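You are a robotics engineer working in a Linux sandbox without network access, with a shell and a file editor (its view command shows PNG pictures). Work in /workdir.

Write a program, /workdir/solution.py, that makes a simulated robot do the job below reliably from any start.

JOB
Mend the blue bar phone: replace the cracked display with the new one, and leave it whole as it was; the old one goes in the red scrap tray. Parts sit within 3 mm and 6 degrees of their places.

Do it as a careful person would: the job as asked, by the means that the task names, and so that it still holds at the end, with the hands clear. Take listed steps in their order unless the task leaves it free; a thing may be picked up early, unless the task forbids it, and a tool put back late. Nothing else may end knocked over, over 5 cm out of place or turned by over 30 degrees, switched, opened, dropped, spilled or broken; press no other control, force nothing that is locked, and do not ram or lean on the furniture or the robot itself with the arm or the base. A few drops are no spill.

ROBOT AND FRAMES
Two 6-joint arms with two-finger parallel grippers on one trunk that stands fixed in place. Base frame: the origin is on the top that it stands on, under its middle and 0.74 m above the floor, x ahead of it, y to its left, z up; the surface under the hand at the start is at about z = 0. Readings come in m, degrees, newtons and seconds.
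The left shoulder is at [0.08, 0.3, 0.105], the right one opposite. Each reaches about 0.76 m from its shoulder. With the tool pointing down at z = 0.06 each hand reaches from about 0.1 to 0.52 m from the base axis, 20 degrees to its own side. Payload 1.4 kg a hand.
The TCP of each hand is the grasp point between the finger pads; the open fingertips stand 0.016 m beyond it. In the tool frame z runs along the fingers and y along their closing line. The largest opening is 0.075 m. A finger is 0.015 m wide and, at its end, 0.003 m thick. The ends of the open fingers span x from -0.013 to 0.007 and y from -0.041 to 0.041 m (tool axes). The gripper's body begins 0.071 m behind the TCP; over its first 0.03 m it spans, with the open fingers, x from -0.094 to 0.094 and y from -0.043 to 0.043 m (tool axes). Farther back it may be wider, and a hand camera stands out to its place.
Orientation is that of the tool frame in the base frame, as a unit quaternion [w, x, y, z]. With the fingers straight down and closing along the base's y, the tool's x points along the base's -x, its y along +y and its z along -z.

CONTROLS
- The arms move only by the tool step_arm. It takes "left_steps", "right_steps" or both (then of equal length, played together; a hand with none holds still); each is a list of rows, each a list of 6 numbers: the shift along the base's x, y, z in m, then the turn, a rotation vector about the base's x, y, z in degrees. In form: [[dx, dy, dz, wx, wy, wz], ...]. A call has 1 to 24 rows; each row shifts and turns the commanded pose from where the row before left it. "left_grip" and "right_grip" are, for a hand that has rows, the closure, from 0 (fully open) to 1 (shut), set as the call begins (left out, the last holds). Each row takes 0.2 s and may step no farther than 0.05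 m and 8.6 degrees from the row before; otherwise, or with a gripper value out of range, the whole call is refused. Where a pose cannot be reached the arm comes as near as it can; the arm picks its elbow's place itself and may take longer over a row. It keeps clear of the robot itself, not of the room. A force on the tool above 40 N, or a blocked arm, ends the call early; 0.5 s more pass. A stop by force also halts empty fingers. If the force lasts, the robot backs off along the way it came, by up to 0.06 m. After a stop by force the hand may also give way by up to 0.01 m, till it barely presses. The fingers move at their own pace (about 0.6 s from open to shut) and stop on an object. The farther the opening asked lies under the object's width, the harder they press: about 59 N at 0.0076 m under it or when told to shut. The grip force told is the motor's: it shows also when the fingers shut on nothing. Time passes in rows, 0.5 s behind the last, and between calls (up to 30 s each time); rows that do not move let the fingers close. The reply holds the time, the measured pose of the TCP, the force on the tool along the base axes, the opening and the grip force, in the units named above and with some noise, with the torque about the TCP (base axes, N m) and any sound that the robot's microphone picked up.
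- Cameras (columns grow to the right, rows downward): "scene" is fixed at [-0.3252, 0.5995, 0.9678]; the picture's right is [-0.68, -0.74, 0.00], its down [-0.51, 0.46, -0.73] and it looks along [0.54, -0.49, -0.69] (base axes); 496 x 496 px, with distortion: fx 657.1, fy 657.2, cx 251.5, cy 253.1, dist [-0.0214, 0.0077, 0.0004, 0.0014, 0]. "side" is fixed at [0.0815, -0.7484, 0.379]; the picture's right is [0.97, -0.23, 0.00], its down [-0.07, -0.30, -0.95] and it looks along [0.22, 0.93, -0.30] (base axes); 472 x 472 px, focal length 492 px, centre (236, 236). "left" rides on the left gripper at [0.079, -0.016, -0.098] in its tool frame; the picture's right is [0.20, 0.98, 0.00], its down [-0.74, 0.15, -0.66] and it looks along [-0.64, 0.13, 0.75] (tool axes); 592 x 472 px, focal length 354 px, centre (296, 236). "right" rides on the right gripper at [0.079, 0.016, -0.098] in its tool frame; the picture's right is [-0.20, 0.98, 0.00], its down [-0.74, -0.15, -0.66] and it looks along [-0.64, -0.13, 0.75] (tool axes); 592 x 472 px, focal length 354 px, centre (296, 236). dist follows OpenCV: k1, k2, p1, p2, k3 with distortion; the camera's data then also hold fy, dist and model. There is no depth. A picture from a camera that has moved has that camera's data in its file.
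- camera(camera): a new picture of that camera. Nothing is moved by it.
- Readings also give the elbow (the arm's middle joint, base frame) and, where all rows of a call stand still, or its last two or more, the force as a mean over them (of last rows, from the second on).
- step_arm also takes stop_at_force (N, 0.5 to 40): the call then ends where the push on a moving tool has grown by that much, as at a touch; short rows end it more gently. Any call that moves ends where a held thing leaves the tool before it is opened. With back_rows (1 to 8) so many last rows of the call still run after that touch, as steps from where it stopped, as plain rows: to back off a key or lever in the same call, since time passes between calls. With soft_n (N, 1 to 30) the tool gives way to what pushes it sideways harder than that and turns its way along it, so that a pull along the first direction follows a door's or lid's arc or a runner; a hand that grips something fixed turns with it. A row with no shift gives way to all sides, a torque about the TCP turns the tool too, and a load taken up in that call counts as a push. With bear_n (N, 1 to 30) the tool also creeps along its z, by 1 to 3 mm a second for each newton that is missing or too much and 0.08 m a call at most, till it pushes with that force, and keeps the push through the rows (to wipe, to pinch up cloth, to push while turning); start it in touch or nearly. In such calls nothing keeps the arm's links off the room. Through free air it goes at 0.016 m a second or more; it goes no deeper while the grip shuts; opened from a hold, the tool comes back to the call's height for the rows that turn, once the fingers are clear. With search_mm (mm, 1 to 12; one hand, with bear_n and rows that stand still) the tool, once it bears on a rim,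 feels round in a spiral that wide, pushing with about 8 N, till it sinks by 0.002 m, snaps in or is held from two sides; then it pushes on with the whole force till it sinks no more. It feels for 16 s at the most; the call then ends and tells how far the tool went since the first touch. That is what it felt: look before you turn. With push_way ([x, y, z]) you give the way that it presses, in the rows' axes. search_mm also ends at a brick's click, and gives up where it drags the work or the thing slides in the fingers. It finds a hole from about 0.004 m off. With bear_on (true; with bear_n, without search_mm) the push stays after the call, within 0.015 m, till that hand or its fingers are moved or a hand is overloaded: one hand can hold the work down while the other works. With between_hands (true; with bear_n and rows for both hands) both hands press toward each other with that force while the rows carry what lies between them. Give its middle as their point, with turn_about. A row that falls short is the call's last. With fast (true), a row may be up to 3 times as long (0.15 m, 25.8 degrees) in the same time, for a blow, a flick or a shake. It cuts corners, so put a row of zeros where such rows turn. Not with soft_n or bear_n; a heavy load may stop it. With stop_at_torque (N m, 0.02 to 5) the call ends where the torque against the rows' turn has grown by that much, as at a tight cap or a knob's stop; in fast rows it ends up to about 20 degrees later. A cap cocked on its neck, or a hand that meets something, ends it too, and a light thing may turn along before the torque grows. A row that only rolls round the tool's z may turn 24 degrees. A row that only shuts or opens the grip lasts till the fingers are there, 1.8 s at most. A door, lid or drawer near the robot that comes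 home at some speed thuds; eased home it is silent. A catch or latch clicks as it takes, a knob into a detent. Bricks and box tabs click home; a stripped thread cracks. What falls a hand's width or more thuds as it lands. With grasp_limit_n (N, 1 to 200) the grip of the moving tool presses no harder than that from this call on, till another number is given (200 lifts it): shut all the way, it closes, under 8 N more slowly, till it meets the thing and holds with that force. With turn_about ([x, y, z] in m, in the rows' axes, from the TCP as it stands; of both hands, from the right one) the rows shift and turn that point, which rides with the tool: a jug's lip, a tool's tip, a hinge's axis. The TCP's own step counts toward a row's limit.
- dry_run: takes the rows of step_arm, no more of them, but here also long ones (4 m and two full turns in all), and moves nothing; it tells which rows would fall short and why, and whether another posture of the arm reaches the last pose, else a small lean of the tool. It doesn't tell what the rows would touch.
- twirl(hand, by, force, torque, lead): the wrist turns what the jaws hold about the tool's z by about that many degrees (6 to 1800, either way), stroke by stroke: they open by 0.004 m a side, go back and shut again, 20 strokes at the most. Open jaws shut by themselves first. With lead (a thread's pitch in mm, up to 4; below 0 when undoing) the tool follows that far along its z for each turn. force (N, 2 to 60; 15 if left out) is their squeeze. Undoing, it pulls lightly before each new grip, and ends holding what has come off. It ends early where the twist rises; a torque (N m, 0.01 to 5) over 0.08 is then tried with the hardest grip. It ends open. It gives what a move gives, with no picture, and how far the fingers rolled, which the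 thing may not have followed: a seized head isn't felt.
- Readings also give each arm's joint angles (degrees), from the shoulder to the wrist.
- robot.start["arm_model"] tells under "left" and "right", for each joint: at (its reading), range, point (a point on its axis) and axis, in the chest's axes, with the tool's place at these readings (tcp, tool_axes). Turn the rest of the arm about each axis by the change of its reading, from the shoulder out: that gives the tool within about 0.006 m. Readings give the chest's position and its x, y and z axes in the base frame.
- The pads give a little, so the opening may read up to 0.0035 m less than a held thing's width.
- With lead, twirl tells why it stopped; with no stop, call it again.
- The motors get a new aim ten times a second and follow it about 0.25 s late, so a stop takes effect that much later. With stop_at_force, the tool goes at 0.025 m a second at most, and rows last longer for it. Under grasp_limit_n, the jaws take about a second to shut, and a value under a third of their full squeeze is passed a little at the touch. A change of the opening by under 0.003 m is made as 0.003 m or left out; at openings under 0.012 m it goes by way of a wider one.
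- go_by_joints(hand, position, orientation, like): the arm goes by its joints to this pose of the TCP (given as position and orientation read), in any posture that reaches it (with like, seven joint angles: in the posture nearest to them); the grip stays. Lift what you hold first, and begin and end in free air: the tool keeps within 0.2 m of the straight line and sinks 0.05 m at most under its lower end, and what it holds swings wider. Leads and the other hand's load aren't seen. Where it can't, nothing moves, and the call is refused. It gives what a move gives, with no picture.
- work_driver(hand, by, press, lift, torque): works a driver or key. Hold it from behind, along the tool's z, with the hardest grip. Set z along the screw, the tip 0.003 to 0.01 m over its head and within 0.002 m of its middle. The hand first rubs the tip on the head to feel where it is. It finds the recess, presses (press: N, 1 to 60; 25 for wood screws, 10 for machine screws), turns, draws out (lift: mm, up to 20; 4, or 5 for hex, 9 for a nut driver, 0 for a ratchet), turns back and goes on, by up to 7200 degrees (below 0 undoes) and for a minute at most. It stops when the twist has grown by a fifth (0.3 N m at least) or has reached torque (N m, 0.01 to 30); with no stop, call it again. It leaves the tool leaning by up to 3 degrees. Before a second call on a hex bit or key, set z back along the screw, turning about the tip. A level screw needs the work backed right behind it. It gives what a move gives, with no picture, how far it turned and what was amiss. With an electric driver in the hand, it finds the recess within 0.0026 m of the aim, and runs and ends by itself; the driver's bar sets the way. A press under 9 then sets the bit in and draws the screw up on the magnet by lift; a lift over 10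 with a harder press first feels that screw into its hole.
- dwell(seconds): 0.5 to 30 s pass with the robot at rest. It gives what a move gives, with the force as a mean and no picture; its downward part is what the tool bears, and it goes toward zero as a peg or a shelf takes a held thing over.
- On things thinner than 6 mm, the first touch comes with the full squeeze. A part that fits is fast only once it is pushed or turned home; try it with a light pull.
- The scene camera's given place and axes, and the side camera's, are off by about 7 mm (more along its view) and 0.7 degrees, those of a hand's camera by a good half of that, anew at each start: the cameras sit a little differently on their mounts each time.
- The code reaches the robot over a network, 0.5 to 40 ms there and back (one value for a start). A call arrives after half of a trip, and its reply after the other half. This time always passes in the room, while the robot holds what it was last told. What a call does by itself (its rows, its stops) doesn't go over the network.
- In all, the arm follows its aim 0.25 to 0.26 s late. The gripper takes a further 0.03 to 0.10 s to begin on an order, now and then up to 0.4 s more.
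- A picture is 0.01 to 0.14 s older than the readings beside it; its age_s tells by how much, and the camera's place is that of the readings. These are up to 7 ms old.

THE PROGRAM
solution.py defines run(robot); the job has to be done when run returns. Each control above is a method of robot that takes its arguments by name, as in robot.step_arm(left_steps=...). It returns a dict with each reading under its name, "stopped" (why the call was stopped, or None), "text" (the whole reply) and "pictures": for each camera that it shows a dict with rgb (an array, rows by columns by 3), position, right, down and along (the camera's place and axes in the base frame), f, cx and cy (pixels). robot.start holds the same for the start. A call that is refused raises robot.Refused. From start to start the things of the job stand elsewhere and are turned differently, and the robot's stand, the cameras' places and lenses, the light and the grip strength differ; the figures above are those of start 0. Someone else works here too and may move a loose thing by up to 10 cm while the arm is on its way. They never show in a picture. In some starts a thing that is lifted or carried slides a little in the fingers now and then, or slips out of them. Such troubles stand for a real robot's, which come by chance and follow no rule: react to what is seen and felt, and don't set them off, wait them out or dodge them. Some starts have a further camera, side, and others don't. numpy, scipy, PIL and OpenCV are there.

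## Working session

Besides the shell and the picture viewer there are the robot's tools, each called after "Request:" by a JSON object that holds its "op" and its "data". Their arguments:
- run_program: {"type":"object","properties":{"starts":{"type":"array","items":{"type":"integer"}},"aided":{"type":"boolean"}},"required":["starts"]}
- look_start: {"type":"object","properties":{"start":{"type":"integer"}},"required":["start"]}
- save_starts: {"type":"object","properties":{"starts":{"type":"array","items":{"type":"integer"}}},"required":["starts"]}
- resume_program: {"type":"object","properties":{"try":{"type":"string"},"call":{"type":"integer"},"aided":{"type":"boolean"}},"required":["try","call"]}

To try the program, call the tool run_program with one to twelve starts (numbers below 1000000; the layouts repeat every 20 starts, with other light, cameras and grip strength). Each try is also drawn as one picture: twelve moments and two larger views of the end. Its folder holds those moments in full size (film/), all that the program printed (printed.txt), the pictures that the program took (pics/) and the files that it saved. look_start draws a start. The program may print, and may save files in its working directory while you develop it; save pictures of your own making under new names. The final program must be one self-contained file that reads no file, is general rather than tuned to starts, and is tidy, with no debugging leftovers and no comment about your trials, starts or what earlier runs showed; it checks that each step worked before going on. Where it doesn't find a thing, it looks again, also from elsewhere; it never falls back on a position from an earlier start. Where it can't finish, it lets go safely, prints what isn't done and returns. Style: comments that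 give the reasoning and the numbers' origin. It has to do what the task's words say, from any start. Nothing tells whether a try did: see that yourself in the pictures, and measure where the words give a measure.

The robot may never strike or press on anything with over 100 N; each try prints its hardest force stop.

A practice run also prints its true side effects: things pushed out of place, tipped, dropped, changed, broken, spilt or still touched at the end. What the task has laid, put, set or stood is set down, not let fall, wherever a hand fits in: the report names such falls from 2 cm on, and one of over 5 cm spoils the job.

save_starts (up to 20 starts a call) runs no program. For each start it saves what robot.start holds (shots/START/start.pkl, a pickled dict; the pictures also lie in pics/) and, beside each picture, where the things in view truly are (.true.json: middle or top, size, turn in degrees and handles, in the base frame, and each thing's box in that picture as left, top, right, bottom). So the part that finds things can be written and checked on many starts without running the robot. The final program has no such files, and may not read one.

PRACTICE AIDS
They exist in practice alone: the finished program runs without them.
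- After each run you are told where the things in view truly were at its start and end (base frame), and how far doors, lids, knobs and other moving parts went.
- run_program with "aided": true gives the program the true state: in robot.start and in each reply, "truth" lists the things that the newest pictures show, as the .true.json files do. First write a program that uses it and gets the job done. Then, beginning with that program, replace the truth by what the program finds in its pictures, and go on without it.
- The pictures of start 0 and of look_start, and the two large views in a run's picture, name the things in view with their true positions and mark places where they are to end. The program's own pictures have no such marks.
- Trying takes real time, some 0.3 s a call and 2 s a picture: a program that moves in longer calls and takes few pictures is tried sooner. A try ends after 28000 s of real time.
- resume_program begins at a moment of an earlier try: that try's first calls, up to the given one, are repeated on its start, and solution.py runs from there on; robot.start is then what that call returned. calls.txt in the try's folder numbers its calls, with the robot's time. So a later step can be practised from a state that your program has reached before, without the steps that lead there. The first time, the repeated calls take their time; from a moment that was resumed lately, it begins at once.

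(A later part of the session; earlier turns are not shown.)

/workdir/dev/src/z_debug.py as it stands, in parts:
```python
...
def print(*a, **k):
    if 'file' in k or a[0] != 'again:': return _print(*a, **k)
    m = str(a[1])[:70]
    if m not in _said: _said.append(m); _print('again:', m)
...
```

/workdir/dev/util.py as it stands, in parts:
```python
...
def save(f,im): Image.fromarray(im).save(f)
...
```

```bash
sed -n 1180,1590p /workdir/solution.py
```

```text
        """The ways to hold a part. Leaning the tool adds reach. What lies askew may have room for the fingers only
        higher up or toward one end, and what has fallen close beside something only on its far side."""
        holds, end = [], part.model.box[2] / 5
        shifts = [(0, 0, 0)] + [(x, 0, z) for x in (0, -end, end) for z in (0, 1.2)][1:] * askew
        if part.wall:
            shifts += [(part.wall[0] - part.pinch[0], side * (part.model.box[3] - part.wall[1]) / 2, 0)
                       for side in (1, -1)]
        turns, leans = range(0, 360, 90), (0, -10, 10, -20, 20)
        for arm, turn, lean, (x, y, z) in itertools.product(self.arms, turns, leans, shifts):
            corner = 5 * np.sin(np.radians(abs(lean)))      # the fingertip is 10 mm wide, so a corner dips
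            grasp = pose(x, y, z + corner) @ pose(*part.pinch, turn, lean) @ DOWN @ pose(z=-TIP)
            if part.width(grasp) + ROOM < WIDE and not (x and turn % 180) and not (y and abs(lean) > 10):
                holds.append(Hold((lean / 10) ** 2 + abs(x) / end + abs(y) / 4 + z, arm, grasp, spare))
        return holds

    def toll(self, hold, place):
        """The cost of having a part at this place with this hold; infinite if that is plainly out of reach.

        Costs only rank the choices. One unit is a lean of 10 degrees, a wrist rolled by 90, or a way of 150 mm.
        """
        arm, tool = hold.arm, place.pose @ hold.grasp
        if abs(arm.heading(tool)[1]) > 135 or not 120 < apart(tool, arm.foot) < 550:
            return np.inf
        setbacks = sum(arm is other and apart(tool, X) < 15 and norm(minus(tool, X)) < 15 for other, X in self.setbacks)
        beyond = apply(tool, BODY)[:, 0].max() - self.phone.pose[0, 3]      # a leaflet stands behind the phone
        return hold.cost / 2 + place.cost + arm.strain(tool) + 2 * setbacks + max(0, beyond - 120) / 20

    def possible(self, part, hold, place):
        """Whether fingers and gripper have room there, and the arm reaches it."""
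        arm, tool, spare = hold.arm, place.pose @ hold.grasp, hold.spare
        tips = apply(tool, np.concatenate(arm.fingers(FINGER_SOLID, part.width(hold.grasp) + ROOM)))
        if place.support is part.home:      # a part that has slid between the fingers would land after them
            if part.by_wall(hold.grasp) or apply(inv(place.pose), tips)[:, 2].min() < .5:
                return False
        elif part is self.held:             # should they land first, the part drops that little
            tips[:, 2] += max(2.5, 1 - tips[:, 2].min())
        elif part.freedom is ASKEW:         # they may be stopped a little short
            tips[:, 2] += 2.5
        return (tips[:, 2].min() > 0 and self.gap(tips, part) > spare / 2
                and self.gap(apply(tool, BODY), part) > spare
                and min(arm.slack(tool), arm.slack(pose(z=30) @ tool)) > 1 + spare / 2
                and self.reaches(arm, *(pose(*shift) @ tool for shift in spare * np.r_[np.eye(2), -np.eye(2)])))

    def plan(self, part, destination, spare):
        """How to hold a part and where to take it: to its destination, or if no hold serves well at both ends, to
        a place on the table where it can be taken afresh, by either hand. None if there is no way."""
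        toll, possible = functools.cache(self.toll), functools.cache(functools.partial(self.possible, part))

        def cheapest(routes):
            """Those routes, lists of (hold, place), that can be taken, by their cost. Checks are made when needed."""
            priced = sorted(((sum(toll(*stop) for stop in route), route) for route in routes), key=lambda r: r[0])
            return ((cost, route) for cost, route in priced if cost < np.inf and all(possible(*s) for s in route))

        goals, here = self.goals(part, destination), Place(0, part.base, part.pose)
        if part is self.held:
            legs = lambda place, hold=Hold(0, part.base, inv(part.local), 0): [[(hold, place)]]
        else:
            holds = self.holds(part, part.freedom is ASKEW, spare)
            legs = lambda place: [[(hold, here), (hold, place)] for hold in holds]
        best = list(itertools.islice(cheapest(leg for goal in goals for leg in legs(goal)), 1))
        if destination is not self.table and not (best and best[0][0] < 6):
            ends = [route[0] for hold in self.holds(part, False, spare)
                    for _, route in itertools.islice(cheapest([(hold, goal)] for goal in goals), 1)]
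            ends = sorted(ends, key=lambda end: toll(*end))[:8]
            stops = [Place(1 + place.cost / 4, self.table, place.pose) for place in self.goals(part, self.table)]
            best += itertools.islice(cheapest(leg + [(end[0], stop), end]
                                              for stop in stops for leg in legs(stop) for end in ends), 1)
        _, route = min(best, key=lambda option: option[0], default=(0, []))
        return next((stop for stop in route if stop[1] is not here), None)

    def pushing_hold(self, piece):
        """If a piece lies partly in its seat: a hold whose fingers close the way that it has to go, or None."""
        x, y, z, _, _, yaw = abs(offset(piece.pose, piece.target))
        if max(x, y, 2 * z, yaw / 4) > PUSH:
            return None
        seat = Place(0, piece.home, piece.target)
        holds = [hold for hold in self.holds(piece, False, 3) if (abs(hold.grasp[0, 1]) > .7) == (x > max(y, .7))]
        return next((hold for hold in sorted(holds, key=lambda hold: self.toll(hold, seat))
                     if self.toll(hold, seat) < 6 and self.possible(piece, hold, seat)), None)

    # ------------------------------------------------------------ handling

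    def lookout(self, arm, tool):
        """Above and short of a tool pose, from where the camera sees the place whole."""
        return arm.eased(arm.drawn_in(tool, np.clip(apart(tool, arm.foot) - 170, 0, 30)) @ pose(z=-55))

    def lose(self, thing):
        """It is not where it was thought to be; a part may even lie on something."""
        thing.put(self.table, thing.pose, ASKEW if thing in self.parts else LEVEL)
        thing.lost = True

    def must(self, seen, thing):
        """Break off the step if a thing has not been seen."""
        if not seen and not (thing is self.held and thing.model.small):     # the fingers hide much of a small part
            if thing.freedom is LEVEL or thing.freedom is ASKEW:
                self.lose(thing)
            elif not self.held:                             # it cannot move, so the hands have lost their bearings
                for arm in self.arms:
                    arm.error = np.zeros(6)
            raise Mishap(f'the {thing.name} is not where it was')

    def must_see(self, picture, *things):
        for thing in things:
            self.must(self.see(picture, thing), thing)

    def shake(self, T):
        """Something has fallen or jammed at T, so what lies open and loose in its seat near by has to be checked."""
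        for part in self.parts:
            lid = self.cover if part in self.pieces else self.frame
            if part.base is part.home and not part.snaps and lid.base is not self.phone and apart(part.pose, T) < 130:
                part.freedom, part.jolted = ASKEW, part in self.pieces

    @staticmethod
    def steer(arm, goal, look, tolerance, tries):
        """Bring the tool to the pose goal(), which each look() renews. At every nudge it sticks and slips by about a
        millimetre, so a close tolerance takes several tries. Returns what the fingertips miss."""
        for _ in range(tries):
            arm.settle(goal(), .75 * tolerance[1], .65 * tolerance[2])
            arm.relax()
            look()
            miss = abs(offset(arm.pose @ pose(z=TIP), goal() @ pose(z=TIP)))
            if (miss < tolerance).all():
                break
        return miss

    def pinch(self, arm, part, grasp, in_seat=False):
        """Steer the fingers round a part, or round its seat, and close them lightly."""
        def look(radius=0):
            self.must(self.spot(arm.photo(), part.anchor, radius * (part.anchor is part)), part.anchor)

        def goal(rise=0):
            return (part.target if in_seat else part.pose) @ pose(z=rise) @ grasp

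        planned, width = part.pose, part.width(grasp)
        opening = width + ROOM + 1.5 * PUSH * in_seat
        self.travel(arm, self.lookout(arm, goal()))
        arm.grip(opening + 4)
        look(130)
        if norm(minus(part.pose, planned)) > 25:
            raise Mishap(f'the {part.name} has moved')
        arm.move(goal(part.model.top + 6), pace=12)
        arm.grip(opening)
        look()
        arm.move(goal(1), pace=6)
        # Along and about the tool's axes. Closing fingers centre a part, but a seat has only half a millimetre of play.
        tolerance, tries = ((2, .45, .8, 2, 2, 1.2), 12) if in_seat else ((2, 1.5, .7, 2, 2, 2), 4)
        if (self.steer(arm, goal, look, tolerance, tries) > [6, 4.5, 2.8, 6, 6, 6]).any():
            raise Mishap(f'the fingers cannot get round the {part.name}')
        arm.grip(0, LIGHT_GRIP)
        if abs(arm.width - width + .5) > 1.8:               # the pads give a little
            part.retry(.5 if arm.width > width else -.5)    # they met the rim, or passed over the part
            arm.grip(opening)
            raise Mishap(f'the fingers missed the {part.name}')

    def pick(self, arm, part, grasp):
        """Grip a part and draw it up."""
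        self.pinch(arm, part, grasp)
        arm.grip(0, part.force)
        arm.load, start, part.misses = arm.width, arm.read, 0
        miss = offset(inv(part.pose) @ arm.pose, grasp) * [1, 0, 1, 0, 1, 0]    # the fingers centre and square it
        part.put(arm, arm.pose @ inv(grasp @ twist(miss)), HELD)
        # A part that is snapped in lets go at 7 to 15 N, and the arm gives about 1.5 mm for each newton.
        arm.lift(11, 4)
        while minus(arm.read, start)[2] < 6:
            if arm.lag < -50:
                arm.relax()
                self.release(arm, part)
                raise Mishap(f'the {part.name} does not come off')
            arm.lift(5, 3)
        self.must_see(arm.photo(), part)

    def push_home(self, arm, piece, grasp):
        """Fingers that close right over the middle of the seat take the piece there, and it drops off its rim."""
        self.pinch(arm, piece, grasp, in_seat=True)
        self.setbacks.append((arm, arm.pose))               # should it not have, another way is tried next
        self.release(arm, piece)
        piece.put(piece.home, piece.target, ASKEW)

    def release(self, arm, part):
        """Let go, and draw back for a look."""
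        part.put(self.table, part.pose, ASKEW)
        arm.grip(arm.width + 9)
        arm.lift(part.model.top + 10, 6)
        arm.move(self.lookout(arm, pose(z=-part.model.top - 10) @ arm.pose))
        return arm.photo()

    def lay(self, arm, part, support, goal):
        """Set a part down on the table or in the tray."""
        place = inv(support.pose) @ goal
        self.travel(arm, goal @ inv(part.local))
        picture = arm.photo()
        self.see(picture, part)
        if support is self.tray:
            self.must(self.see(picture, support, 130), support)
            if apart(support.pose @ place, goal) > 25 or abs(minus(support.pose @ place, goal)[5]) > 15:
                raise Mishap('the tray has moved')
            goal = support.pose @ place
            arm.move(at_height(goal @ inv(part.local), arm.pose[2, 3]), pace=6)     # sideways only above the rim
        arm.move(pose(z=6) @ goal @ inv(part.local), pace=6)
        arm.touch_down(goal @ inv(part.local), 2)
        if part.pose[2, 3] > goal[2, 3] + 10:
            self.blocked.append(goal)
            raise Mishap(f'something is in the way of the {part.name}')
        arm.ease_off()
        picture = self.release(arm, part)
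        if support is self.tray:
            self.must_see(picture, support)
        part.put(self.table, at_height(levelled(part.pose), goal[2, 3]), LEVEL)
        self.must_see(picture, part)

    def insert(self, arm, part):
        """Put a part into its seat. Most have half a millimetre of play and nothing that guides them in."""
        def look():
            self.must_see(arm.photo(), part.home.anchor, part)

        def goal(rise=0, aside=0):
            return part.target @ pose(0, aside, rise) @ inv(part.local)

        self.travel(arm, goal())
        look()
        arm.move(goal(part.hover + 4), pace=6)
        look()
        if part in self.pieces:     # rubbing on the rim would twist it in the fingers, so it is let go just above that
            arm.move(goal(part.hover + 1), pace=6)
            if self.steer(arm, lambda: goal(part.hover), look, (.5, .5, 1, 3, 3, 1.2), 20)[:3].max() > 3:
                raise Mishap(f'the {part.name} does not go in')
        else:
            self.land(arm, part, goal, look)
        picture = self.release(arm, part)
        part.put(part.home, part.pose, ASKEW)
        if part.snaps:
            self.judge(picture, part)
        if part is self.frame:      # on its way a piece may have hopped onto its rim, and the cover would hide that
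            for piece in (piece for piece in self.pieces if piece.base is part):
                piece.freedom = ASKEW
                self.confirm(picture, piece)

    def land(self, arm, part, goal, look):
        """Friction bends each descent. So the part is set down lightly, and lifted and aimed afresh until it is seen
        to be in. Only then is it pressed, if it has to snap."""
        for aside in (0, 0, 0, -.4, .4, 0, -.7, .7, -1, 1):
            arm.sounds = ''
            arm.settle(goal(part.hover + 4, aside), .6, 1.5)
            arm.touch_down(goal(0, aside), 1.3)
            look()
            if (part.misfit(part.pose) < part.fit).all():
                break
            arm.move(goal(part.hover + 5), pace=6)
        else:
            raise Mishap(f'the {part.name} does not go in')
        while part.snaps and 'snap' not in arm.sounds:
            if arm.force[2] > 33 or arm.lag > 55:           # it takes about 15 N, and the robot stops at 40 N
                arm.relax()
                self.shake(part.pose)
                raise Mishap(f'the {part.name} does not snap in')
            arm.lift(-4, 2)
        arm.ease_off()

    def confirm(self, picture, part):
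        """Take a part as seated, if it is plainly seen to lie flat in its seat."""
        flat = self.sighting(picture, part, part.target, LEVEL)
        if flat.score > .78 and part.seated_at(flat.true):
            part.put(part.home, flat.true if part in self.pieces else part.target, FIXED)
        return part.freedom is FIXED

    def judge(self, picture, part):
        """Decide whether a part sits in its seat or lies loose. False if the picture does not show."""
        if not self.see(picture, part.home.anchor):
            return False
        if not self.confirm(picture, part):
            if not self.spot(picture, part, 0):
                return False
            if part.seated_at(part.pose):
                part.put(part.home, part.target, FIXED)
            else:
                part.put(self.table, part.pose, part.freedom)
        part.jolted = 0 if part.freedom is FIXED else max(0, part.jolted - 1 / 3)
        return True

    def check(self, part):
        """Judge a part from above; from the side, lying on the rim is hard to tell from lying a little aside."""
        pictures = itertools.chain(self.pictures_of(part.pose, 2, steep=True), self.pictures_of(part.pose, 2))
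        self.must(any(self.judge(picture, part) for picture in pictures), part)

    # ------------------------------------------------------------ the order of things

    def to_do(self):
        """The parts that are not yet where they next belong, each with that place."""
        def pending(*steps):
            return [(part, place) for part, place in steps
                    if part.base is not place or part.lost or part.freedom is ASKEW]

        def urgency(piece):         # first those that have yet to be looked at, then those whose seats are free
            return piece.base is self.frame or piece.lost, self.headroom(apply(piece.target, piece.footprint(0)), piece)

        if not self.old.lost and self.old.base is self.table:
            inside = apply(inv(self.tray.pose), self.old.pose[:3, 3])
            if outside(BIN_IN, inside) < -17 and inside[2] < 9:
                self.old.put(self.tray, self.old.pose, FIXED)
        displays = pending((self.old, self.tray), (self.new, self.phone))
        pieces = pending(*((piece, self.frame) for piece in sorted(self.pieces, key=urgency, reverse=True)))
        opening = pending((self.cover, self.table)) if displays or pieces else []
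        if displays or pieces and self.frame.base is not self.phone:
            opening += pending((self.frame, self.table))
        # A display that has fallen may lie on the pieces; otherwise a piece may have fallen into the displays' way.
        fallen = any(part is self.held or part.base is self.table and part.freedom is ASKEW for part, _ in displays)
        closing = pending((self.frame, self.phone), (self.cover, self.phone))
        return opening + (displays + pieces if fallen else pieces + displays) + closing

    def find(self, thing):
        """Look where it was last (it may have been moved by 100 mm), where something has fallen, then everywhere."""
        places = [thing.pose] + [T for T in self.falls[::-1] if 50 < apart(T, thing.pose) < 200][:1]
        if not any(self.inspect(thing, T, 140, 3) for T in places):
            self.search(thing)

    def advance(self, part, destination):
        """One step toward having the part at its destination: find it, check it, pick it up, or put it down."""
        held = self.held
        if held and held.base.emptied:                      # it has slipped out, and lies somewhere below
            held.base.load = 0
            held.put(self.table, at_height(held.pose, 0), ASKEW)
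            self.falls.append(held.pose)
            self.shake(held.pose)
            return self.lose(held)
        if held and (held is not part or destination.lost):
            part, destination = held, self.table
        while self.suspects and not held:
            thing = self.suspects.pop()
            self.inspect(thing, thing.pose, 130, 2)
        for thing in (part, destination):
            if thing.lost:
                return self.find(thing)
        if part.base is part.home and part.freedom is ASKEW:
            return self.check(part)
        push = not held and destination is self.frame and self.pushing_hold(part)
        plans = (self.plan(part, goal, spare) for goal in [destination] + [self.table] * bool(held) for spare in SPARES)
        hold, place = (push, None) if push else next(filter(None, plans), (None, None))
        if not hold:
            return self.reconsider(part, destination)
        arm, tool = hold.arm, (place.pose if held else part.pose) @ hold.grasp
        try:
            if push:
                self.push_home(arm, part, hold.grasp)
            elif not held:
                self.pick(arm, part, hold.grasp)
            elif place.support is part.home:
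                self.insert(arm, part)
            else:
                self.lay(arm, part, place.support, place.pose)
        except Mishap:
            if not arm.emptied:                             # a slip is chance; anything else may happen again
                self.setbacks.append((arm, tool))
            if not self.held and not part.lost:
                self.reconsider(part, destination)
            raise

    def reconsider(self, part, destination):
        """A part could not be taken. If that happens again, things may not lie as they seem to: look afresh."""
        part.misses += 1
        if part.misses > 12:
            raise Failure(f'the hands cannot bring the {part.name} to the {destination.name}')
        if part.misses % 2 == 0:
            self.suspects = [thing for thing in self.things if thing.freedom is LEVEL and thing not in part.stack
                             and (thing is destination or apart(thing.pose, part.pose) < 200)]
            if part.base is self.table:
                self.lose(part)

    def mend(self):
        """Find the things, then take one step after another until nothing is left to do."""
        for picture in self.search(self.phone, self.new, self.tray):
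            self.note(picture)
        for _ in range(150):                                # thirteen steps do it if nothing goes wrong
            steps = self.to_do()
            if not steps:
                return
            try:
                self.advance(*steps[0])
            except Mishap as mishap:
                print('again:', mishap)
        raise Failure('too many steps went wrong')

    def set_down(self, anywhere):
        """Lay what is still held on a bare place, or anywhere: straight down from where it is."""
        if self.held and anywhere:
            self.held.base.touch_down(at_height(self.held.base.pose, TIP), 3)
            self.held.base.ease_off()
            self.release(self.held.base, self.held)
        elif self.held:
            self.advance(self.held, self.table)

    def withdraw(self):
        """Empty the hands and park them, as far as that can be done."""
        for step, argument in [(self.set_down, False), (self.set_down, True)] + [(self.park, arm) for arm in self.out]:
            try:
                step(argument)
            except (Failure, Mishap, self.robot.Refused) as trouble:
                print('while withdrawing:', trouble)


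def run(robot):
    job = Job(robot)
    try:
        job.mend()
        print('done')
    except Exception as trouble:                            # whatever it is, the hands still have to let go safely
        print(f'stopped by {type(trouble).__name__}:', trouble)
        print('not done:', ', '.join(f'{part.name} to {place.name}' for part, place in job.to_do()))
    job.withdraw()
```

```bash
cd /workdir/runs/051_start207; grep "camera" calls.txt | tr '\n' ';' | cut -c1-1600; echo; ls pics | grep png | tr '\n' ' '
```

```text
5 13.7 s camera;7 16.4 s camera;9 20.2 s camera;11 22.6 s camera;13 26.0 s camera;15 29.0 s camera;17 32.2 s camera;22 44.3 s camera;24 47.1 s camera;26 50.9 s camera;28 53.3 s camera;30 56.7 s camera;32 59.7 s camera;34 62.9 s camera;37 71.0 s camera;41 88.1 s camera;47 110.6 s camera;50 119.5 s camera;56 131.0 s camera;59 135.4 s camera;63 138.6 s camera;67 145.1 s camera;70 149.0 s camera;81 159.4 s camera;86 164.5 s camera;89 167.8 s camera;93 172.0 s camera;97 177.3 s camera;100 182.5 s camera;112 193.4 s camera;117 198.9 s camera;120 203.5 s camera;130 211.8 s camera;134 217.8 s camera;139 230.8 s camera;149 242.5 s camera;155 253.2 s camera;158 256.8 s camera;165 261.9 s camera;169 267.6 s camera;173 276.8 s camera;175 278.9 s camera;185 287.1 s camera;197 297.0 s camera;208 306.2 s camera;213 313.0 s camera;217 316.8 s camera;223 329.1 s camera;226 332.5 s camera;234 339.2 s camera;238 344.3 s camera;241 349.4 s camera;243 351.0 s camera;260 363.6 s camera;268 373.9 s camera;273 379.1 s camera;276 382.2 s camera;280 385.4 s camera;284 391.1 s camera;287 396.4 s camera;289 399.1 s camera;301 409.0 s camera;311 423.4 s camera;

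000_left.png 000_right.png 000_scene.png 000_side.png 006_right.png 009_right.png 011_right.png 014_right.png 016_right.png 019_right.png 021_right.png 028_left.png 030_left.png 033_left.png 035_left.png 038_left.png 040_left.png 043_left.png 047_scene.png 053_right.png 062_left.png 066_left.png 073_left.png 076_left.png 081_left.png 086_left.png 089_left.png 101_left.png 107_left.png 110_left.png 115_left.png 119_left.png 123_left.png 136_left.png 141_left.png 145_left.png 155_left.png 160_left.png 166_left.png 177_left.png 183_left.png 187_left.png 194_left.png 198_left.png 203_left.png 205_left.png 215_left.png 228_left.png 240_left.png 245_left.png 249_left.png 256_left.png 259_left.png 267_left.png 272_left.png 275_left.png 277_left.png 295_left.png 303_left.png 309_left.png 312_left.png 316_left.png 320_left.png 323_left.png 326_left.png 338_left.png 349_left.png 
```

```bash
cd /workdir/runs/051_start207/pics; python3 -c "
from PIL import Image
n=['166','177','349']
im=Image.new('RGB',(592*3,472))
for i,k in enumerate(n): im.paste(Image.open(k+'_left.png'),(592*i,0))
im.resize((1332,354)).save('/tmp/m.png')"
```

```text
(no output)
```

View /tmp/m.png

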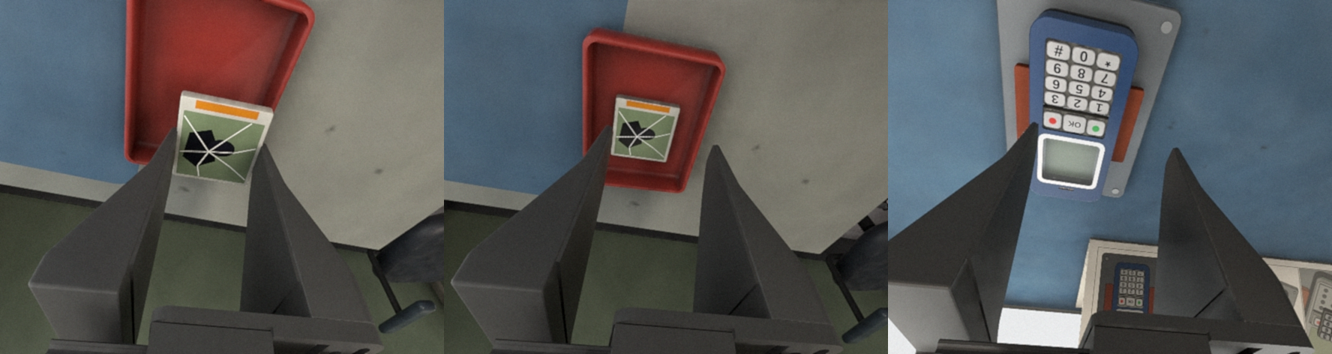

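Request:
{"op": "run_program", "data": {"starts": [212,213,214,215,216,217,218,219,324,436,558,665], "aided": false}}

```text
start 212: the program ran to its end; ended at 622 s after 468 calls; force stops 0; side effects: none; picture: runs/052_start212/film.png
truly, at the start (base frame, m): new display middle [0.127, -0.015, 0.003], turned -168.0 degrees; call key strip middle [0.35, -0.08, 0.026], turned -90.0 degrees; number keypad middle [0.32, -0.08, 0.026], turned -90.0 degrees; rear housing middle [0.356, -0.08, 0.014], turned -90.0 degrees; steel inner frame middle [0.356, -0.08, 0.02], turned -90.0 degrees; blue front cover middle [0.356, -0.08, 0.023], turned -90.0 degrees; cracked display middle [0.38, -0.08, 0.019], turned -90.0 degrees; scrap tray top [0.271, 0.056, 0.004], turned 148.0 degrees; bar phone leaflet middle [0.566, 0.181, 0.133], turned -93.0 degrees; gold phone body middle [0.296, -0.48, 0.004], turned -90.0 degrees; red pressure plate middle [0.451, -0.52, 0.017], turned 0.0 degrees; red scrap tray middle [0.271, 0.056, 0.01], turned 148.0 degrees; screen press leaflet middle [0.619, -0.495, 0.133], turned -90.0 degrees
truly, at the end (base frame, m): new display middle [0.38, -0.08, 0.019], turned -90.0 degrees; earpiece middle [0.409, -0.08, 0.025], turned -91.0 degrees; call key strip middle [0.351, -0.08, 0.026], turned -90.0 degrees; number keypad middle [0.321, -0.08, 0.026], turned -90.0 degrees; rear housing middle [0.356, -0.08, 0.014], turned -90.0 degrees; steel inner frame middle [0.356, -0.08, 0.02], turned -90.0 degrees; blue front cover middle [0.356, -0.08, 0.023], turned -90.0 degrees; cracked display middle [0.274, 0.056, 0.007], turned -32.0 degrees; scrap tray top [0.271, 0.056, 0.004], turned 148.0 degrees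; gold phone body middle [0.296, -0.48, 0.004], turned -90.0 degrees; new white screen middle [0.296, -0.57, 0.015], turned -90.0 degrees; screen rest middle [0.296, -0.57, 0.007], turned -90.0 degrees; red pressure plate middle [0.451, -0.52, 0.017], turned 0.0 degrees; red scrap tray middle [0.271, 0.056, 0.01], turned 148.0 degrees; bar phone leaflet middle [0.566, 0.181, 0.133], turned -93.0 degrees; screen press leaflet middle [0.619, -0.495, 0.133], turned -90.0 degrees
again: the left arm is at the end of its reach
again: the new display has moved
again: the new display has moved
done

start 213: the program ran to its end; ended at 443 s after 419 calls; force stops 0; side effects: none; picture: runs/052_start213/film.png
truly, at the start (base frame, m): new display middle [0.303, -0.039, 0.003], turned -69.0 degrees; call key strip middle [0.3, -0.13, 0.026], turned -90.0 degrees; number keypad middle [0.27, -0.13, 0.026], turned -90.0 degrees; rear housing middle [0.306, -0.13, 0.014], turned -90.0 degrees; steel inner frame middle [0.306, -0.13, 0.02], turned -90.0 degrees; blue front cover middle [0.306, -0.13, 0.023], turned -90.0 degrees; cracked display middle [0.33, -0.13, 0.019], turned -90.0 degrees; scrap tray top [0.163, 0.239, 0.004], turned -87.0 degrees; bar phone leaflet middle [0.526, -0.099, 0.133], turned -94.0 degrees; red scrap tray middle [0.163, 0.239, 0.01], turned -87.0 degrees; red pressure plate middle [0.401, -0.57, 0.017], turned 0.0 degrees; screen press leaflet middle [0.569, -0.545, 0.133], turned -90.0 degrees; gold phone body middle [0.246, -0.53, 0.004], turned -90.0 degrees; new white screen middle [0.246, -0.62, 0.015], turned -90.0 degrees
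truly, at the end (base frame, m): new display middle [0.331, -0.13, 0.019], turned -90.0 degrees; call key strip middle [0.3, -0.13, 0.026], turned -90.0 degrees; number keypad middle [0.271, -0.131, 0.026], turned -90.0 degrees; rear housing middle [0.306, -0.13, 0.014], turned -90.0 degrees; steel inner frame middle [0.306, -0.13, 0.02], turned -90.0 degrees; blue front cover middle [0.306, -0.13, 0.023], turned -90.0 degrees; cracked display middle [0.177, 0.24, 0.007], turned -177.0 degrees; scrap tray top [0.17, 0.239, 0.004], turned -87.0 degrees; gold phone body middle [0.246, -0.53, 0.004], turned -90.0 degrees; red scrap tray middle [0.17, 0.239, 0.01], turned -87.0 degrees; new white screen middle [0.246, -0.62, 0.015], turned -90.0 degrees; screen rest middle [0.246, -0.62, 0.007], turned -90.0 degrees; red pressure plate middle [0.401, -0.57, 0.017], turned 0.0 degrees; screen press leaflet middle [0.569, -0.545, 0.133], turned -90.0 degrees; bar phone leaflet middle [0.526, -0.099, 0.133], turned -94.0 degrees
done

start 214: the program ran to its end; ended at 656 s after 455 calls; force stops 0; side effects: none; picture: runs/052_start214/film.png
truly, at the start (base frame, m): new display middle [0.392, 0.096, 0.003], turned -177.0 degrees; call key strip middle [0.35, -0.08, 0.026], turned -90.0 degrees; number keypad middle [0.32, -0.08, 0.026], turned -90.0 degrees; rear housing middle [0.356, -0.08, 0.014], turned -90.0 degrees; steel inner frame middle [0.356, -0.08, 0.02], turned -90.0 degrees; blue front cover middle [0.356, -0.08, 0.023], turned -90.0 degrees; cracked display middle [0.38, -0.08, 0.019], turned -90.0 degrees; scrap tray top [0.283, 0.151, 0.004], turned 66.0 degrees; red scrap tray middle [0.283, 0.151, 0.01], turned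 66.0 degrees; gold phone body middle [0.296, -0.48, 0.004], turned -90.0 degrees; red pressure plate middle [0.451, -0.52, 0.017], turned 0.0 degrees; bar phone leaflet middle [0.579, 0.085, 0.133], turned -99.0 degrees; screen press leaflet middle [0.619, -0.495, 0.133], turned -90.0 degrees; new white screen middle [0.296, -0.57, 0.015], turned -90.0 degrees; screen rest middle [0.296, -0.57, 0.007], turned -90.0 degrees
truly, at the end (base frame, m): new display middle [0.381, -0.08, 0.019], turned -90.0 degrees; earpiece middle [0.408, -0.081, 0.025], turned -90.0 degrees; call key strip middle [0.35, -0.081, 0.026], turned -90.0 degrees; number keypad middle [0.321, -0.08, 0.026], turned -90.0 degrees; rear housing middle [0.356, -0.08, 0.014], turned -90.0 degrees; steel inner frame middle [0.356, -0.08, 0.02], turned -90.0 degrees; blue front cover middle [0.356, -0.08, 0.023], turned -90.0 degrees; cracked display middle [0.279, 0.143, 0.007], turned -24.0 degrees; scrap tray top [0.283, 0.151, 0.004], turned 66.0 degrees; gold phone body middle [0.296, -0.48, 0.004], turned -90.0 degrees; new white screen middle [0.296, -0.57, 0.015], turned -90.0 degrees; screen rest middle [0.296, -0.57, 0.007], turned -90.0 degrees; red scrap tray middle [0.283, 0.151, 0.01], turned 66.0 degrees; red pressure plate middle [0.451, -0.52, 0.017], turned 0.0 degrees; screen press leaflet middle [0.619, -0.495, 0.133], turned -90.0 degrees
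again: the tray has moved
again: the right arm is at the end of its reach
again: the right arm fell short
again: the new display has moved
done

start 215: the program ran to its end; ended at 460 s after 378 calls; force stops 0; side effects: none; picture: runs/052_start215/film.png
truly, at the start (base frame, m): new display middle [0.509, -0.154, 0.003], turned 74.0 degrees; call key strip middle [0.35, -0.08, 0.026], turned -90.0 degrees; number keypad middle [0.32, -0.08, 0.026], turned -90.0 degrees; rear housing middle [0.356, -0.08, 0.014], turned -90.0 degrees; steel inner frame middle [0.356, -0.08, 0.02], turned -90.0 degrees; blue front cover middle [0.356, -0.08, 0.023], turned -90.0 degrees; cracked display middle [0.38, -0.08, 0.019], turned -90.0 degrees; scrap tray top [0.249, 0.031, 0.004], turned -95.0 degrees; bar phone leaflet middle [0.555, 0.161, 0.133], turned -88.0 degrees; gold phone body middle [0.296, -0.48, 0.004], turned -90.0 degrees; red pressure plate middle [0.451, -0.52, 0.017], turned 0.0 degrees; screen press leaflet middle [0.619, -0.495, 0.133], turned -90.0 degrees; new white screen middle [0.296, -0.57, 0.015], turned -90.0 degrees; screen rest middle [0.296, -0.57, 0.007], turned -90.0 degrees; red scrap tray middle [0.249, 0.031, 0.01], turned -95.0 degrees
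truly, at the end (base frame, m): new display middle [0.38, -0.08, 0.019], turned -90.0 degrees; call key strip middle [0.35, -0.08, 0.026], turned -90.0 degrees; number keypad middle [0.32, -0.08, 0.026], turned -90.0 degrees; rear housing middle [0.356, -0.08, 0.014], turned -90.0 degrees; steel inner frame middle [0.356, -0.08, 0.02], turned -90.0 degrees; blue front cover middle [0.356, -0.08, 0.023], turned -90.0 degrees; cracked display middle [0.25, 0.031, 0.007], turned -5.0 degrees; scrap tray top [0.249, 0.031, 0.004], turned -95.0 degrees; gold phone body middle [0.296, -0.48, 0.004], turned -90.0 degrees; new white screen middle [0.296, -0.57, 0.015], turned -90.0 degrees; screen rest middle [0.296, -0.57, 0.007], turned -90.0 degrees; red pressure plate middle [0.451, -0.52, 0.017], turned 0.0 degrees; red scrap tray middle [0.249, 0.031, 0.01], turned -95.0 degrees; screen press leaflet middle [0.619, -0.495, 0.133], turned -90.0 degrees; bar phone leaflet middle [0.555, 0.161, 0.133], turned -88.0 degrees
done

start 216: the program ran to its end; ended at 493 s after 333 calls; force stops 0; side effects: none; picture: runs/052_start216/film.png
truly, at the start (base frame, m): new display middle [0.111, -0.118, 0.003], turned -17.0 degrees; call key strip middle [0.2, -0.03, 0.026], turned -90.0 degrees; number keypad middle [0.17, -0.03, 0.026], turned -90.0 degrees; rear housing middle [0.206, -0.03, 0.014], turned -90.0 degrees; steel inner frame middle [0.206, -0.03, 0.02], turned -90.0 degrees; blue front cover middle [0.206, -0.03, 0.023], turned -90.0 degrees; cracked display middle [0.23, -0.03, 0.019], turned -90.0 degrees; scrap tray top [0.192, 0.153, 0.004], turned 160.0 degrees; red scrap tray middle [0.192, 0.153, 0.01], turned 160.0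 degrees; red pressure plate middle [0.301, -0.47, 0.017], turned 0.0 degrees; screen press leaflet middle [0.469, -0.445, 0.133], turned -90.0 degrees; gold phone body middle [0.146, -0.43, 0.004], turned -90.0 degrees; bar phone leaflet middle [0.415, 0.032, 0.133], turned -81.0 degrees
truly, at the end (base frame, m): new display middle [0.23, -0.03, 0.019], turned -90.0 degrees; earpiece middle [0.258, -0.03, 0.025], turned -90.0 degrees; call key strip middle [0.2, -0.03, 0.026], turned -90.0 degrees; number keypad middle [0.17, -0.03, 0.026], turned -90.0 degrees; rear housing middle [0.206, -0.03, 0.014], turned -90.0 degrees; steel inner frame middle [0.206, -0.03, 0.02], turned -90.0 degrees; blue front cover middle [0.206, -0.03, 0.023], turned -90.0 degrees; cracked display middle [0.193, 0.156, 0.007], turned -109.0 degrees; scrap tray top [0.192, 0.157, 0.004], turned 161.0 degrees; gold phone body middle [0.146, -0.43, 0.004], turned -90.0 degrees; new white screen middle [0.146, -0.52, 0.015], turned -90.0 degrees; red pressure plate middle [0.301, -0.47, 0.017], turned 0.0 degrees; screen rest middle [0.146, -0.52, 0.007], turned -90.0 degrees; red scrap tray middle [0.192, 0.157, 0.01], turned 161.0 degrees; screen press leaflet middle [0.469, -0.445, 0.133], turned -90.0 degrees; bar phone leaflet middle [0.415, 0.032, 0.133], turned -81.0 degrees
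done

start 217: the program ran to its end; ended at 520 s after 368 calls; force stops 0; side effects: none; picture: runs/052_start217/film.png
truly, at the start (base frame, m): new display middle [0.209, 0.382, 0.003], turned -102.0 degrees; earpiece middle [0.408, 0.22, 0.025], turned -90.0 degrees; call key strip middle [0.35, 0.22, 0.026], turned -90.0 degrees; number keypad middle [0.32, 0.22, 0.026], turned -90.0 degrees; rear housing middle [0.356, 0.22, 0.014], turned -90.0 degrees; steel inner frame middle [0.356, 0.22, 0.02], turned -90.0 degrees; blue front cover middle [0.356, 0.22, 0.023], turned -90.0 degrees; cracked display middle [0.38, 0.22, 0.019], turned -90.0 degrees; scrap tray top [0.185, 0.592, 0.004], turned -71.0 degrees; red pressure plate middle [0.451, -0.22, 0.017], turned 0.0 degrees; new white screen middle [0.296, -0.27, 0.015], turned -90.0 degrees; screen rest middle [0.296, -0.27, 0.007], turned -90.0 degrees; gold phone body middle [0.296, -0.18, 0.004], turned -90.0 degrees; bar phone leaflet middle [0.542, 0.478, 0.133], turned -90.0 degrees; screen press leaflet middle [0.619, -0.195, 0.133], turned -90.0 degrees; red scrap tray middle [0.185, 0.592, 0.01], turned -71.0 degrees
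truly, at the end (base frame, m): new display middle [0.38, 0.22, 0.019], turned -90.0 degrees; earpiece middle [0.408, 0.221, 0.025], turned -90.0 degrees; call key strip middle [0.35, 0.22, 0.026], turned -90.0 degrees; number keypad middle [0.32, 0.22, 0.026], turned -90.0 degrees; rear housing middle [0.356, 0.22, 0.014], turned -90.0 degrees; steel inner frame middle [0.356, 0.22, 0.02], turned -90.0 degrees; blue front cover middle [0.356, 0.22, 0.023], turned -90.0 degrees; cracked display middle [0.183, 0.594, 0.007], turned 109.0 degrees; scrap tray top [0.185, 0.592, 0.004], turned -71.0 degrees; new white screen middle [0.296, -0.27, 0.015], turned -90.0 degrees; screen rest middle [0.296, -0.27, 0.007], turned -90.0 degrees; red scrap tray middle [0.185, 0.592, 0.01], turned -71.0 degrees; gold phone body middle [0.296, -0.18, 0.004], turned -90.0 degrees; red pressure plate middle [0.451, -0.22, 0.017], turned 0.0 degrees; bar phone leaflet middle [0.542, 0.478, 0.133], turned -90.0 degrees
again: the left arm: stopped in row 4 (left hand): the held thing left the tool; the commanded pose is now the measured one
again: the left arm: stopped in row 7 (left hand): the held thing left the tool; the commanded pose is now the measured one
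done

start 218: the program ran to its end; ended at 489 s after 370 calls; force stops 0; side effects: none; picture: runs/052_start218/film.png
truly, at the start (base frame, m): new display middle [0.188, -0.002, 0.003], turned 120.0 degrees; call key strip middle [0.2, -0.13, 0.026], turned -90.0 degrees; number keypad middle [0.17, -0.13, 0.026], turned -90.0 degrees; rear housing middle [0.206, -0.13, 0.014], turned -90.0 degrees; steel inner frame middle [0.206, -0.13, 0.02], turned -90.0 degrees; blue front cover middle [0.206, -0.13, 0.023], turned -90.0 degrees; cracked display middle [0.23, -0.13, 0.019], turned -90.0 degrees; scrap tray top [0.138, 0.172, 0.004], turned -56.0 degrees; bar phone leaflet middle [0.411, -0.085, 0.133], turned -95.0 degrees; red scrap tray middle [0.138, 0.172, 0.01], turned -56.0 degrees; screen press leaflet middle [0.469, -0.545, 0.133], turned -90.0 degrees; gold phone body middle [0.146, -0.53, 0.004], turned -90.0 degrees; red pressure plate middle [0.301, -0.57, 0.017], turned 0.0 degrees; new white screen middle [0.146, -0.62, 0.015], turned -90.0 degrees; screen rest middle [0.146, -0.62, 0.007], turned -90.0 degrees
truly, at the end (base frame, m): new display middle [0.23, -0.13, 0.019], turned -89.0 degrees; earpiece middle [0.258, -0.13, 0.025], turned -90.0 degrees; call key strip middle [0.2, -0.13, 0.026], turned -90.0 degrees; number keypad middle [0.17, -0.13, 0.026], turned -90.0 degrees; rear housing middle [0.206, -0.13, 0.014], turned -90.0 degrees; steel inner frame middle [0.206, -0.13, 0.02], turned -90.0 degrees; blue front cover middle [0.206, -0.13, 0.023], turned -90.0 degrees; cracked display middle [0.138, 0.17, 0.007], turned -146.0 degrees; gold phone body middle [0.146, -0.53, 0.004], turned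 -90.0 degrees; red pressure plate middle [0.301, -0.57, 0.017], turned 0.0 degrees; new white screen middle [0.146, -0.62, 0.015], turned -90.0 degrees; screen rest middle [0.146, -0.62, 0.007], turned -90.0 degrees; red scrap tray middle [0.138, 0.172, 0.01], turned -56.0 degrees; screen press leaflet middle [0.469, -0.545, 0.133], turned -90.0 degrees; bar phone leaflet middle [0.411, -0.085, 0.133], turned -95.0 degrees
again: the right arm: stopped in row 13 (right hand): the held thing left the tool; the commanded pose is now the measured one
done

start 219: the program ran to its end; ended at 2028 s after 1834 calls; force stops 0; side effects: none; picture: runs/052_start219/film.png
truly, at the start (base frame, m): new display middle [0.263, 0.101, 0.003], turned 112.0 degrees; call key strip middle [0.25, -0.08, 0.026], turned -90.0 degrees; number keypad middle [0.22, -0.08, 0.026], turned -90.0 degrees; rear housing middle [0.256, -0.08, 0.014], turned -90.0 degrees; steel inner frame middle [0.256, -0.08, 0.02], turned -90.0 degrees; blue front cover middle [0.256, -0.08, 0.023], turned -90.0 degrees; cracked display middle [0.28, -0.08, 0.019], turned -90.0 degrees; scrap tray top [0.276, 0.221, 0.004], turned -93.0 degrees; red scrap tray middle [0.276, 0.221, 0.01], turned -93.0 degrees; bar phone leaflet middle [0.474, 0.185, 0.133], turned -92.0 degrees; screen press leaflet middle [0.519, -0.495, 0.133], turned -90.0 degrees; red pressure plate middle [0.351, -0.52, 0.017], turned 0.0 degrees; gold phone body middle [0.196, -0.48, 0.004], turned -90.0 degrees; new white screen middle [0.196, -0.57, 0.015], turned -90.0 degrees
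truly, at the end (base frame, m): new display middle [0.28, -0.08, 0.019], turned -90.0 degrees; earpiece middle [0.308, -0.08, 0.025], turned -87.0 degrees; call key strip middle [0.25, -0.08, 0.026], turned -90.0 degrees; number keypad middle [0.221, -0.08, 0.026], turned -90.0 degrees; rear housing middle [0.256, -0.08, 0.014], turned -90.0 degrees; steel inner frame middle [0.256, -0.08, 0.02], turned -90.0 degrees; blue front cover middle [0.256, -0.08, 0.022], turned -90.0 degrees; cracked display middle [0.278, 0.222, 0.007], turned -3.0 degrees; scrap tray top [0.276, 0.221, 0.004], turned -93.0 degrees; gold phone body middle [0.196, -0.48, 0.004], turned -90.0 degrees; new white screen middle [0.196, -0.57, 0.015], turned -90.0 degrees; screen rest middle [0.196, -0.57, 0.007], turned -90.0 degrees; red scrap tray middle [0.276, 0.221, 0.01], turned -93.0 degrees; red pressure plate middle [0.351, -0.52, 0.017], turned 0.0 degrees; screen press leaflet middle [0.519, -0.495, 0.133], turned -90.0 degrees; bar phone leaflet middle [0.474, 0.185, 0.133], turned -92.0 degrees
again: the right arm: stopped in row 4 (right hand): the held thing left the tool; the commanded pose is now the measured one
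again: the right arm: stopped in row 7 (right hand): the held thing left the tool; the commanded pose is now the measured one
again: the frame has moved
again: the call key strip does not go in
again: the fingers missed the earpiece
again: the fingers missed the earpiece
again: the fingers missed the earpiece
again: the right arm: stopped in row 12 (right hand): the held thing left the tool; the commanded pose is now the measured one
done

start 324: the program ran to its end; ended at 522 s after 445 calls; force stops 0; side effects: none; picture: runs/052_start324/film.png
truly, at the start (base frame, m): new display middle [0.2, -0.056, 0.003], turned -127.0 degrees; call key strip middle [0.3, -0.13, 0.026], turned -90.0 degrees; number keypad middle [0.27, -0.13, 0.026], turned -90.0 degrees; rear housing middle [0.306, -0.13, 0.014], turned -90.0 degrees; steel inner frame middle [0.306, -0.13, 0.02], turned -90.0 degrees; blue front cover middle [0.306, -0.13, 0.023], turned -90.0 degrees; cracked display middle [0.33, -0.13, 0.019], turned -90.0 degrees; scrap tray top [0.266, 0.245, 0.004], turned -73.0 degrees; red scrap tray middle [0.266, 0.245, 0.01], turned -73.0 degrees; bar phone leaflet middle [0.442, 0.13, 0.133], turned -93.0 degrees; red pressure plate middle [0.401, -0.57, 0.017], turned 0.0 degrees; screen press leaflet middle [0.569, -0.545, 0.133], turned -90.0 degrees
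truly, at the end (base frame, m): new display middle [0.33, -0.13, 0.019], turned -90.0 degrees; call key strip middle [0.3, -0.13, 0.026], turned -90.0 degrees; number keypad middle [0.27, -0.13, 0.026], turned -90.0 degrees; rear housing middle [0.306, -0.13, 0.014], turned -90.0 degrees; steel inner frame middle [0.306, -0.13, 0.02], turned -90.0 degrees; blue front cover middle [0.306, -0.13, 0.023], turned -90.0 degrees; cracked display middle [0.269, 0.245, 0.007], turned 17.0 degrees; scrap tray top [0.266, 0.245, 0.004], turned -73.0 degrees; gold phone body middle [0.246, -0.53, 0.004], turned -90.0 degrees; red scrap tray middle [0.266, 0.245, 0.01], turned -73.0 degrees; new white screen middle [0.246, -0.62, 0.015], turned -90.0 degrees; screen rest middle [0.246, -0.62, 0.007], turned -90.0 degrees; red pressure plate middle [0.401, -0.57, 0.017], turned 0.0 degrees; bar phone leaflet middle [0.451, 0.141, 0.133], turned -92.0 degrees; screen press leaflet middle [0.569, -0.545, 0.133], turned -90.0 degrees
done

start 436: the program ran to its end; ended at 550 s after 381 calls; force stops 0; side effects: none; picture: runs/052_start436/film.png
truly, at the start (base frame, m): new display middle [0.111, -0.118, 0.003], turned -17.0 degrees; call key strip middle [0.2, -0.03, 0.026], turned -90.0 degrees; number keypad middle [0.17, -0.03, 0.026], turned -90.0 degrees; rear housing middle [0.206, -0.03, 0.014], turned -90.0 degrees; steel inner frame middle [0.206, -0.03, 0.02], turned -90.0 degrees; blue front cover middle [0.206, -0.03, 0.023], turned -90.0 degrees; cracked display middle [0.23, -0.03, 0.019], turned -90.0 degrees; scrap tray top [0.192, 0.153, 0.004], turned 160.0 degrees; red scrap tray middle [0.192, 0.153, 0.01], turned 160.0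 degrees; red pressure plate middle [0.301, -0.47, 0.017], turned 0.0 degrees; screen press leaflet middle [0.469, -0.445, 0.133], turned -90.0 degrees; gold phone body middle [0.146, -0.43, 0.004], turned -90.0 degrees; bar phone leaflet middle [0.415, 0.032, 0.133], turned -81.0 degrees; new white screen middle [0.146, -0.52, 0.015], turned -90.0 degrees; screen rest middle [0.146, -0.52, 0.007], turned -90.0 degrees
truly, at the end (base frame, m): new display middle [0.23, -0.029, 0.019], turned -90.0 degrees; earpiece middle [0.258, -0.031, 0.025], turned -90.0 degrees; call key strip middle [0.2, -0.03, 0.026], turned -90.0 degrees; number keypad middle [0.17, -0.03, 0.026], turned -90.0 degrees; rear housing middle [0.206, -0.03, 0.014], turned -90.0 degrees; steel inner frame middle [0.206, -0.03, 0.02], turned -90.0 degrees; blue front cover middle [0.206, -0.03, 0.023], turned -90.0 degrees; cracked display middle [0.194, 0.153, 0.007], turned -110.0 degrees; scrap tray top [0.192, 0.154, 0.004], turned 160.0 degrees; gold phone body middle [0.146, -0.43, 0.004], turned -90.0 degrees; new white screen middle [0.146, -0.52, 0.015], turned -90.0 degrees; red pressure plate middle [0.301, -0.47, 0.017], turned 0.0 degrees; screen rest middle [0.146, -0.52, 0.007], turned -90.0 degrees; red scrap tray middle [0.192, 0.154, 0.01], turned 160.0 degrees; screen press leaflet middle [0.469, -0.445, 0.133], turned -90.0 degrees; bar phone leaflet middle [0.415, 0.032, 0.133], turned -81.0 degrees
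done

start 558: the program ran to its end; ended at 466 s after 320 calls; force stops 0; side effects: none; picture: runs/052_start558/film.png
truly, at the start (base frame, m): new display middle [0.188, -0.002, 0.003], turned 120.0 degrees; call key strip middle [0.2, -0.13, 0.026], turned -90.0 degrees; number keypad middle [0.17, -0.13, 0.026], turned -90.0 degrees; rear housing middle [0.206, -0.13, 0.014], turned -90.0 degrees; steel inner frame middle [0.206, -0.13, 0.02], turned -90.0 degrees; blue front cover middle [0.206, -0.13, 0.023], turned -90.0 degrees; cracked display middle [0.23, -0.13, 0.019], turned -90.0 degrees; scrap tray top [0.138, 0.172, 0.004], turned -56.0 degrees; bar phone leaflet middle [0.411, -0.085, 0.133], turned -95.0 degrees; red scrap tray middle [0.138, 0.172, 0.01], turned -56.0 degrees; screen press leaflet middle [0.469, -0.545, 0.133], turned -90.0 degrees; gold phone body middle [0.146, -0.53, 0.004], turned -90.0 degrees; red pressure plate middle [0.301, -0.57, 0.017], turned 0.0 degrees; new white screen middle [0.146, -0.62, 0.015], turned -90.0 degrees; screen rest middle [0.146, -0.62, 0.007], turned -90.0 degrees
truly, at the end (base frame, m): new display middle [0.231, -0.13, 0.019], turned -90.0 degrees; earpiece middle [0.258, -0.13, 0.025], turned -90.0 degrees; call key strip middle [0.2, -0.13, 0.026], turned -90.0 degrees; number keypad middle [0.17, -0.13, 0.026], turned -90.0 degrees; rear housing middle [0.206, -0.13, 0.014], turned -90.0 degrees; steel inner frame middle [0.206, -0.13, 0.02], turned -90.0 degrees; blue front cover middle [0.206, -0.13, 0.023], turned -90.0 degrees; scrap tray top [0.138, 0.172, 0.004], turned -56.0 degrees; gold phone body middle [0.146, -0.53, 0.004], turned -90.0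 degrees; red pressure plate middle [0.301, -0.57, 0.017], turned 0.0 degrees; new white screen middle [0.146, -0.62, 0.015], turned -90.0 degrees; screen rest middle [0.146, -0.62, 0.007], turned -90.0 degrees; red scrap tray middle [0.138, 0.172, 0.01], turned -56.0 degrees; screen press leaflet middle [0.469, -0.545, 0.133], turned -90.0 degrees; bar phone leaflet middle [0.411, -0.085, 0.133], turned -95.0 degrees
done

start 665: the program ran to its end; ended at 505 s after 406 calls; force stops 0; side effects: none; picture: runs/052_start665/film.png
truly, at the start (base frame, m): new display middle [0.081, 0.061, 0.003], turned 125.0 degrees; call key strip middle [0.25, -0.08, 0.026], turned -90.0 degrees; number keypad middle [0.22, -0.08, 0.026], turned -90.0 degrees; rear housing middle [0.256, -0.08, 0.014], turned -90.0 degrees; steel inner frame middle [0.256, -0.08, 0.02], turned -90.0 degrees; blue front cover middle [0.256, -0.08, 0.023], turned -90.0 degrees; cracked display middle [0.28, -0.08, 0.019], turned -90.0 degrees; scrap tray top [0.263, 0.144, 0.004], turned -118.0 degrees; red scrap tray middle [0.263, 0.144, 0.01], turned -118.0 degrees; gold phone body middle [0.196, -0.48, 0.004], turned -90.0 degrees; red pressure plate middle [0.351, -0.52, 0.017], turned 0.0 degrees; screen press leaflet middle [0.519, -0.495, 0.133], turned -90.0 degrees; new white screen middle [0.196, -0.57, 0.015], turned -90.0 degrees; screen rest middle [0.196, -0.57, 0.007], turned -90.0 degrees; bar phone leaflet middle [0.483, -0.025, 0.133], turned -97.0 degrees
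truly, at the end (base frame, m): new display middle [0.281, -0.08, 0.019], turned -90.0 degrees; call key strip middle [0.25, -0.08, 0.026], turned -90.0 degrees; number keypad middle [0.22, -0.08, 0.026], turned -90.0 degrees; rear housing middle [0.256, -0.08, 0.014], turned -90.0 degrees; steel inner frame middle [0.256, -0.08, 0.02], turned -90.0 degrees; blue front cover middle [0.256, -0.08, 0.023], turned -90.0 degrees; cracked display middle [0.264, 0.146, 0.007], turned -28.0 degrees; scrap tray top [0.263, 0.144, 0.004], turned -118.0 degrees; gold phone body middle [0.196, -0.48, 0.004], turned -90.0 degrees; new white screen middle [0.196, -0.57, 0.015], turned -90.0 degrees; screen rest middle [0.196, -0.57, 0.007], turned -90.0 degrees; red pressure plate middle [0.351, -0.52, 0.017], turned 0.0 degrees; red scrap tray middle [0.263, 0.144, 0.01], turned -118.0 degrees; screen press leaflet middle [0.519, -0.495, 0.133], turned -90.0 degrees
again: the fingers missed the cracked display
done
```

```bash
cd /workdir/runs/052_start558/pics; python3 -c "
from PIL import Image, ImageDraw
import glob
f=sorted(glob.glob('*_left.png'))
print(f)
f=f[-6:]+sorted(glob.glob('*_right.png'))[-2:]
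im=Image.new('RGB',(370*4,295*2))
for i,k in enumerate(f):
    a=Image.open(k).resize((370,295)); ImageDraw.Draw(a).text((4,4),k,fill='yellow'); im.paste(a,(370*(i%4),295*(i//4)))
im.save('/tmp/m.png')"
```

```text
['000_left.png', '028_left.png', '030_left.png', '033_left.png', '035_left.png', '038_left.png', '040_left.png', '043_left.png', '053_left.png', '057_left.png', '196_left.png', '199_left.png', '207_left.png', '211_left.png', '216_left.png', '218_left.png', '238_left.png', '243_left.png']
```

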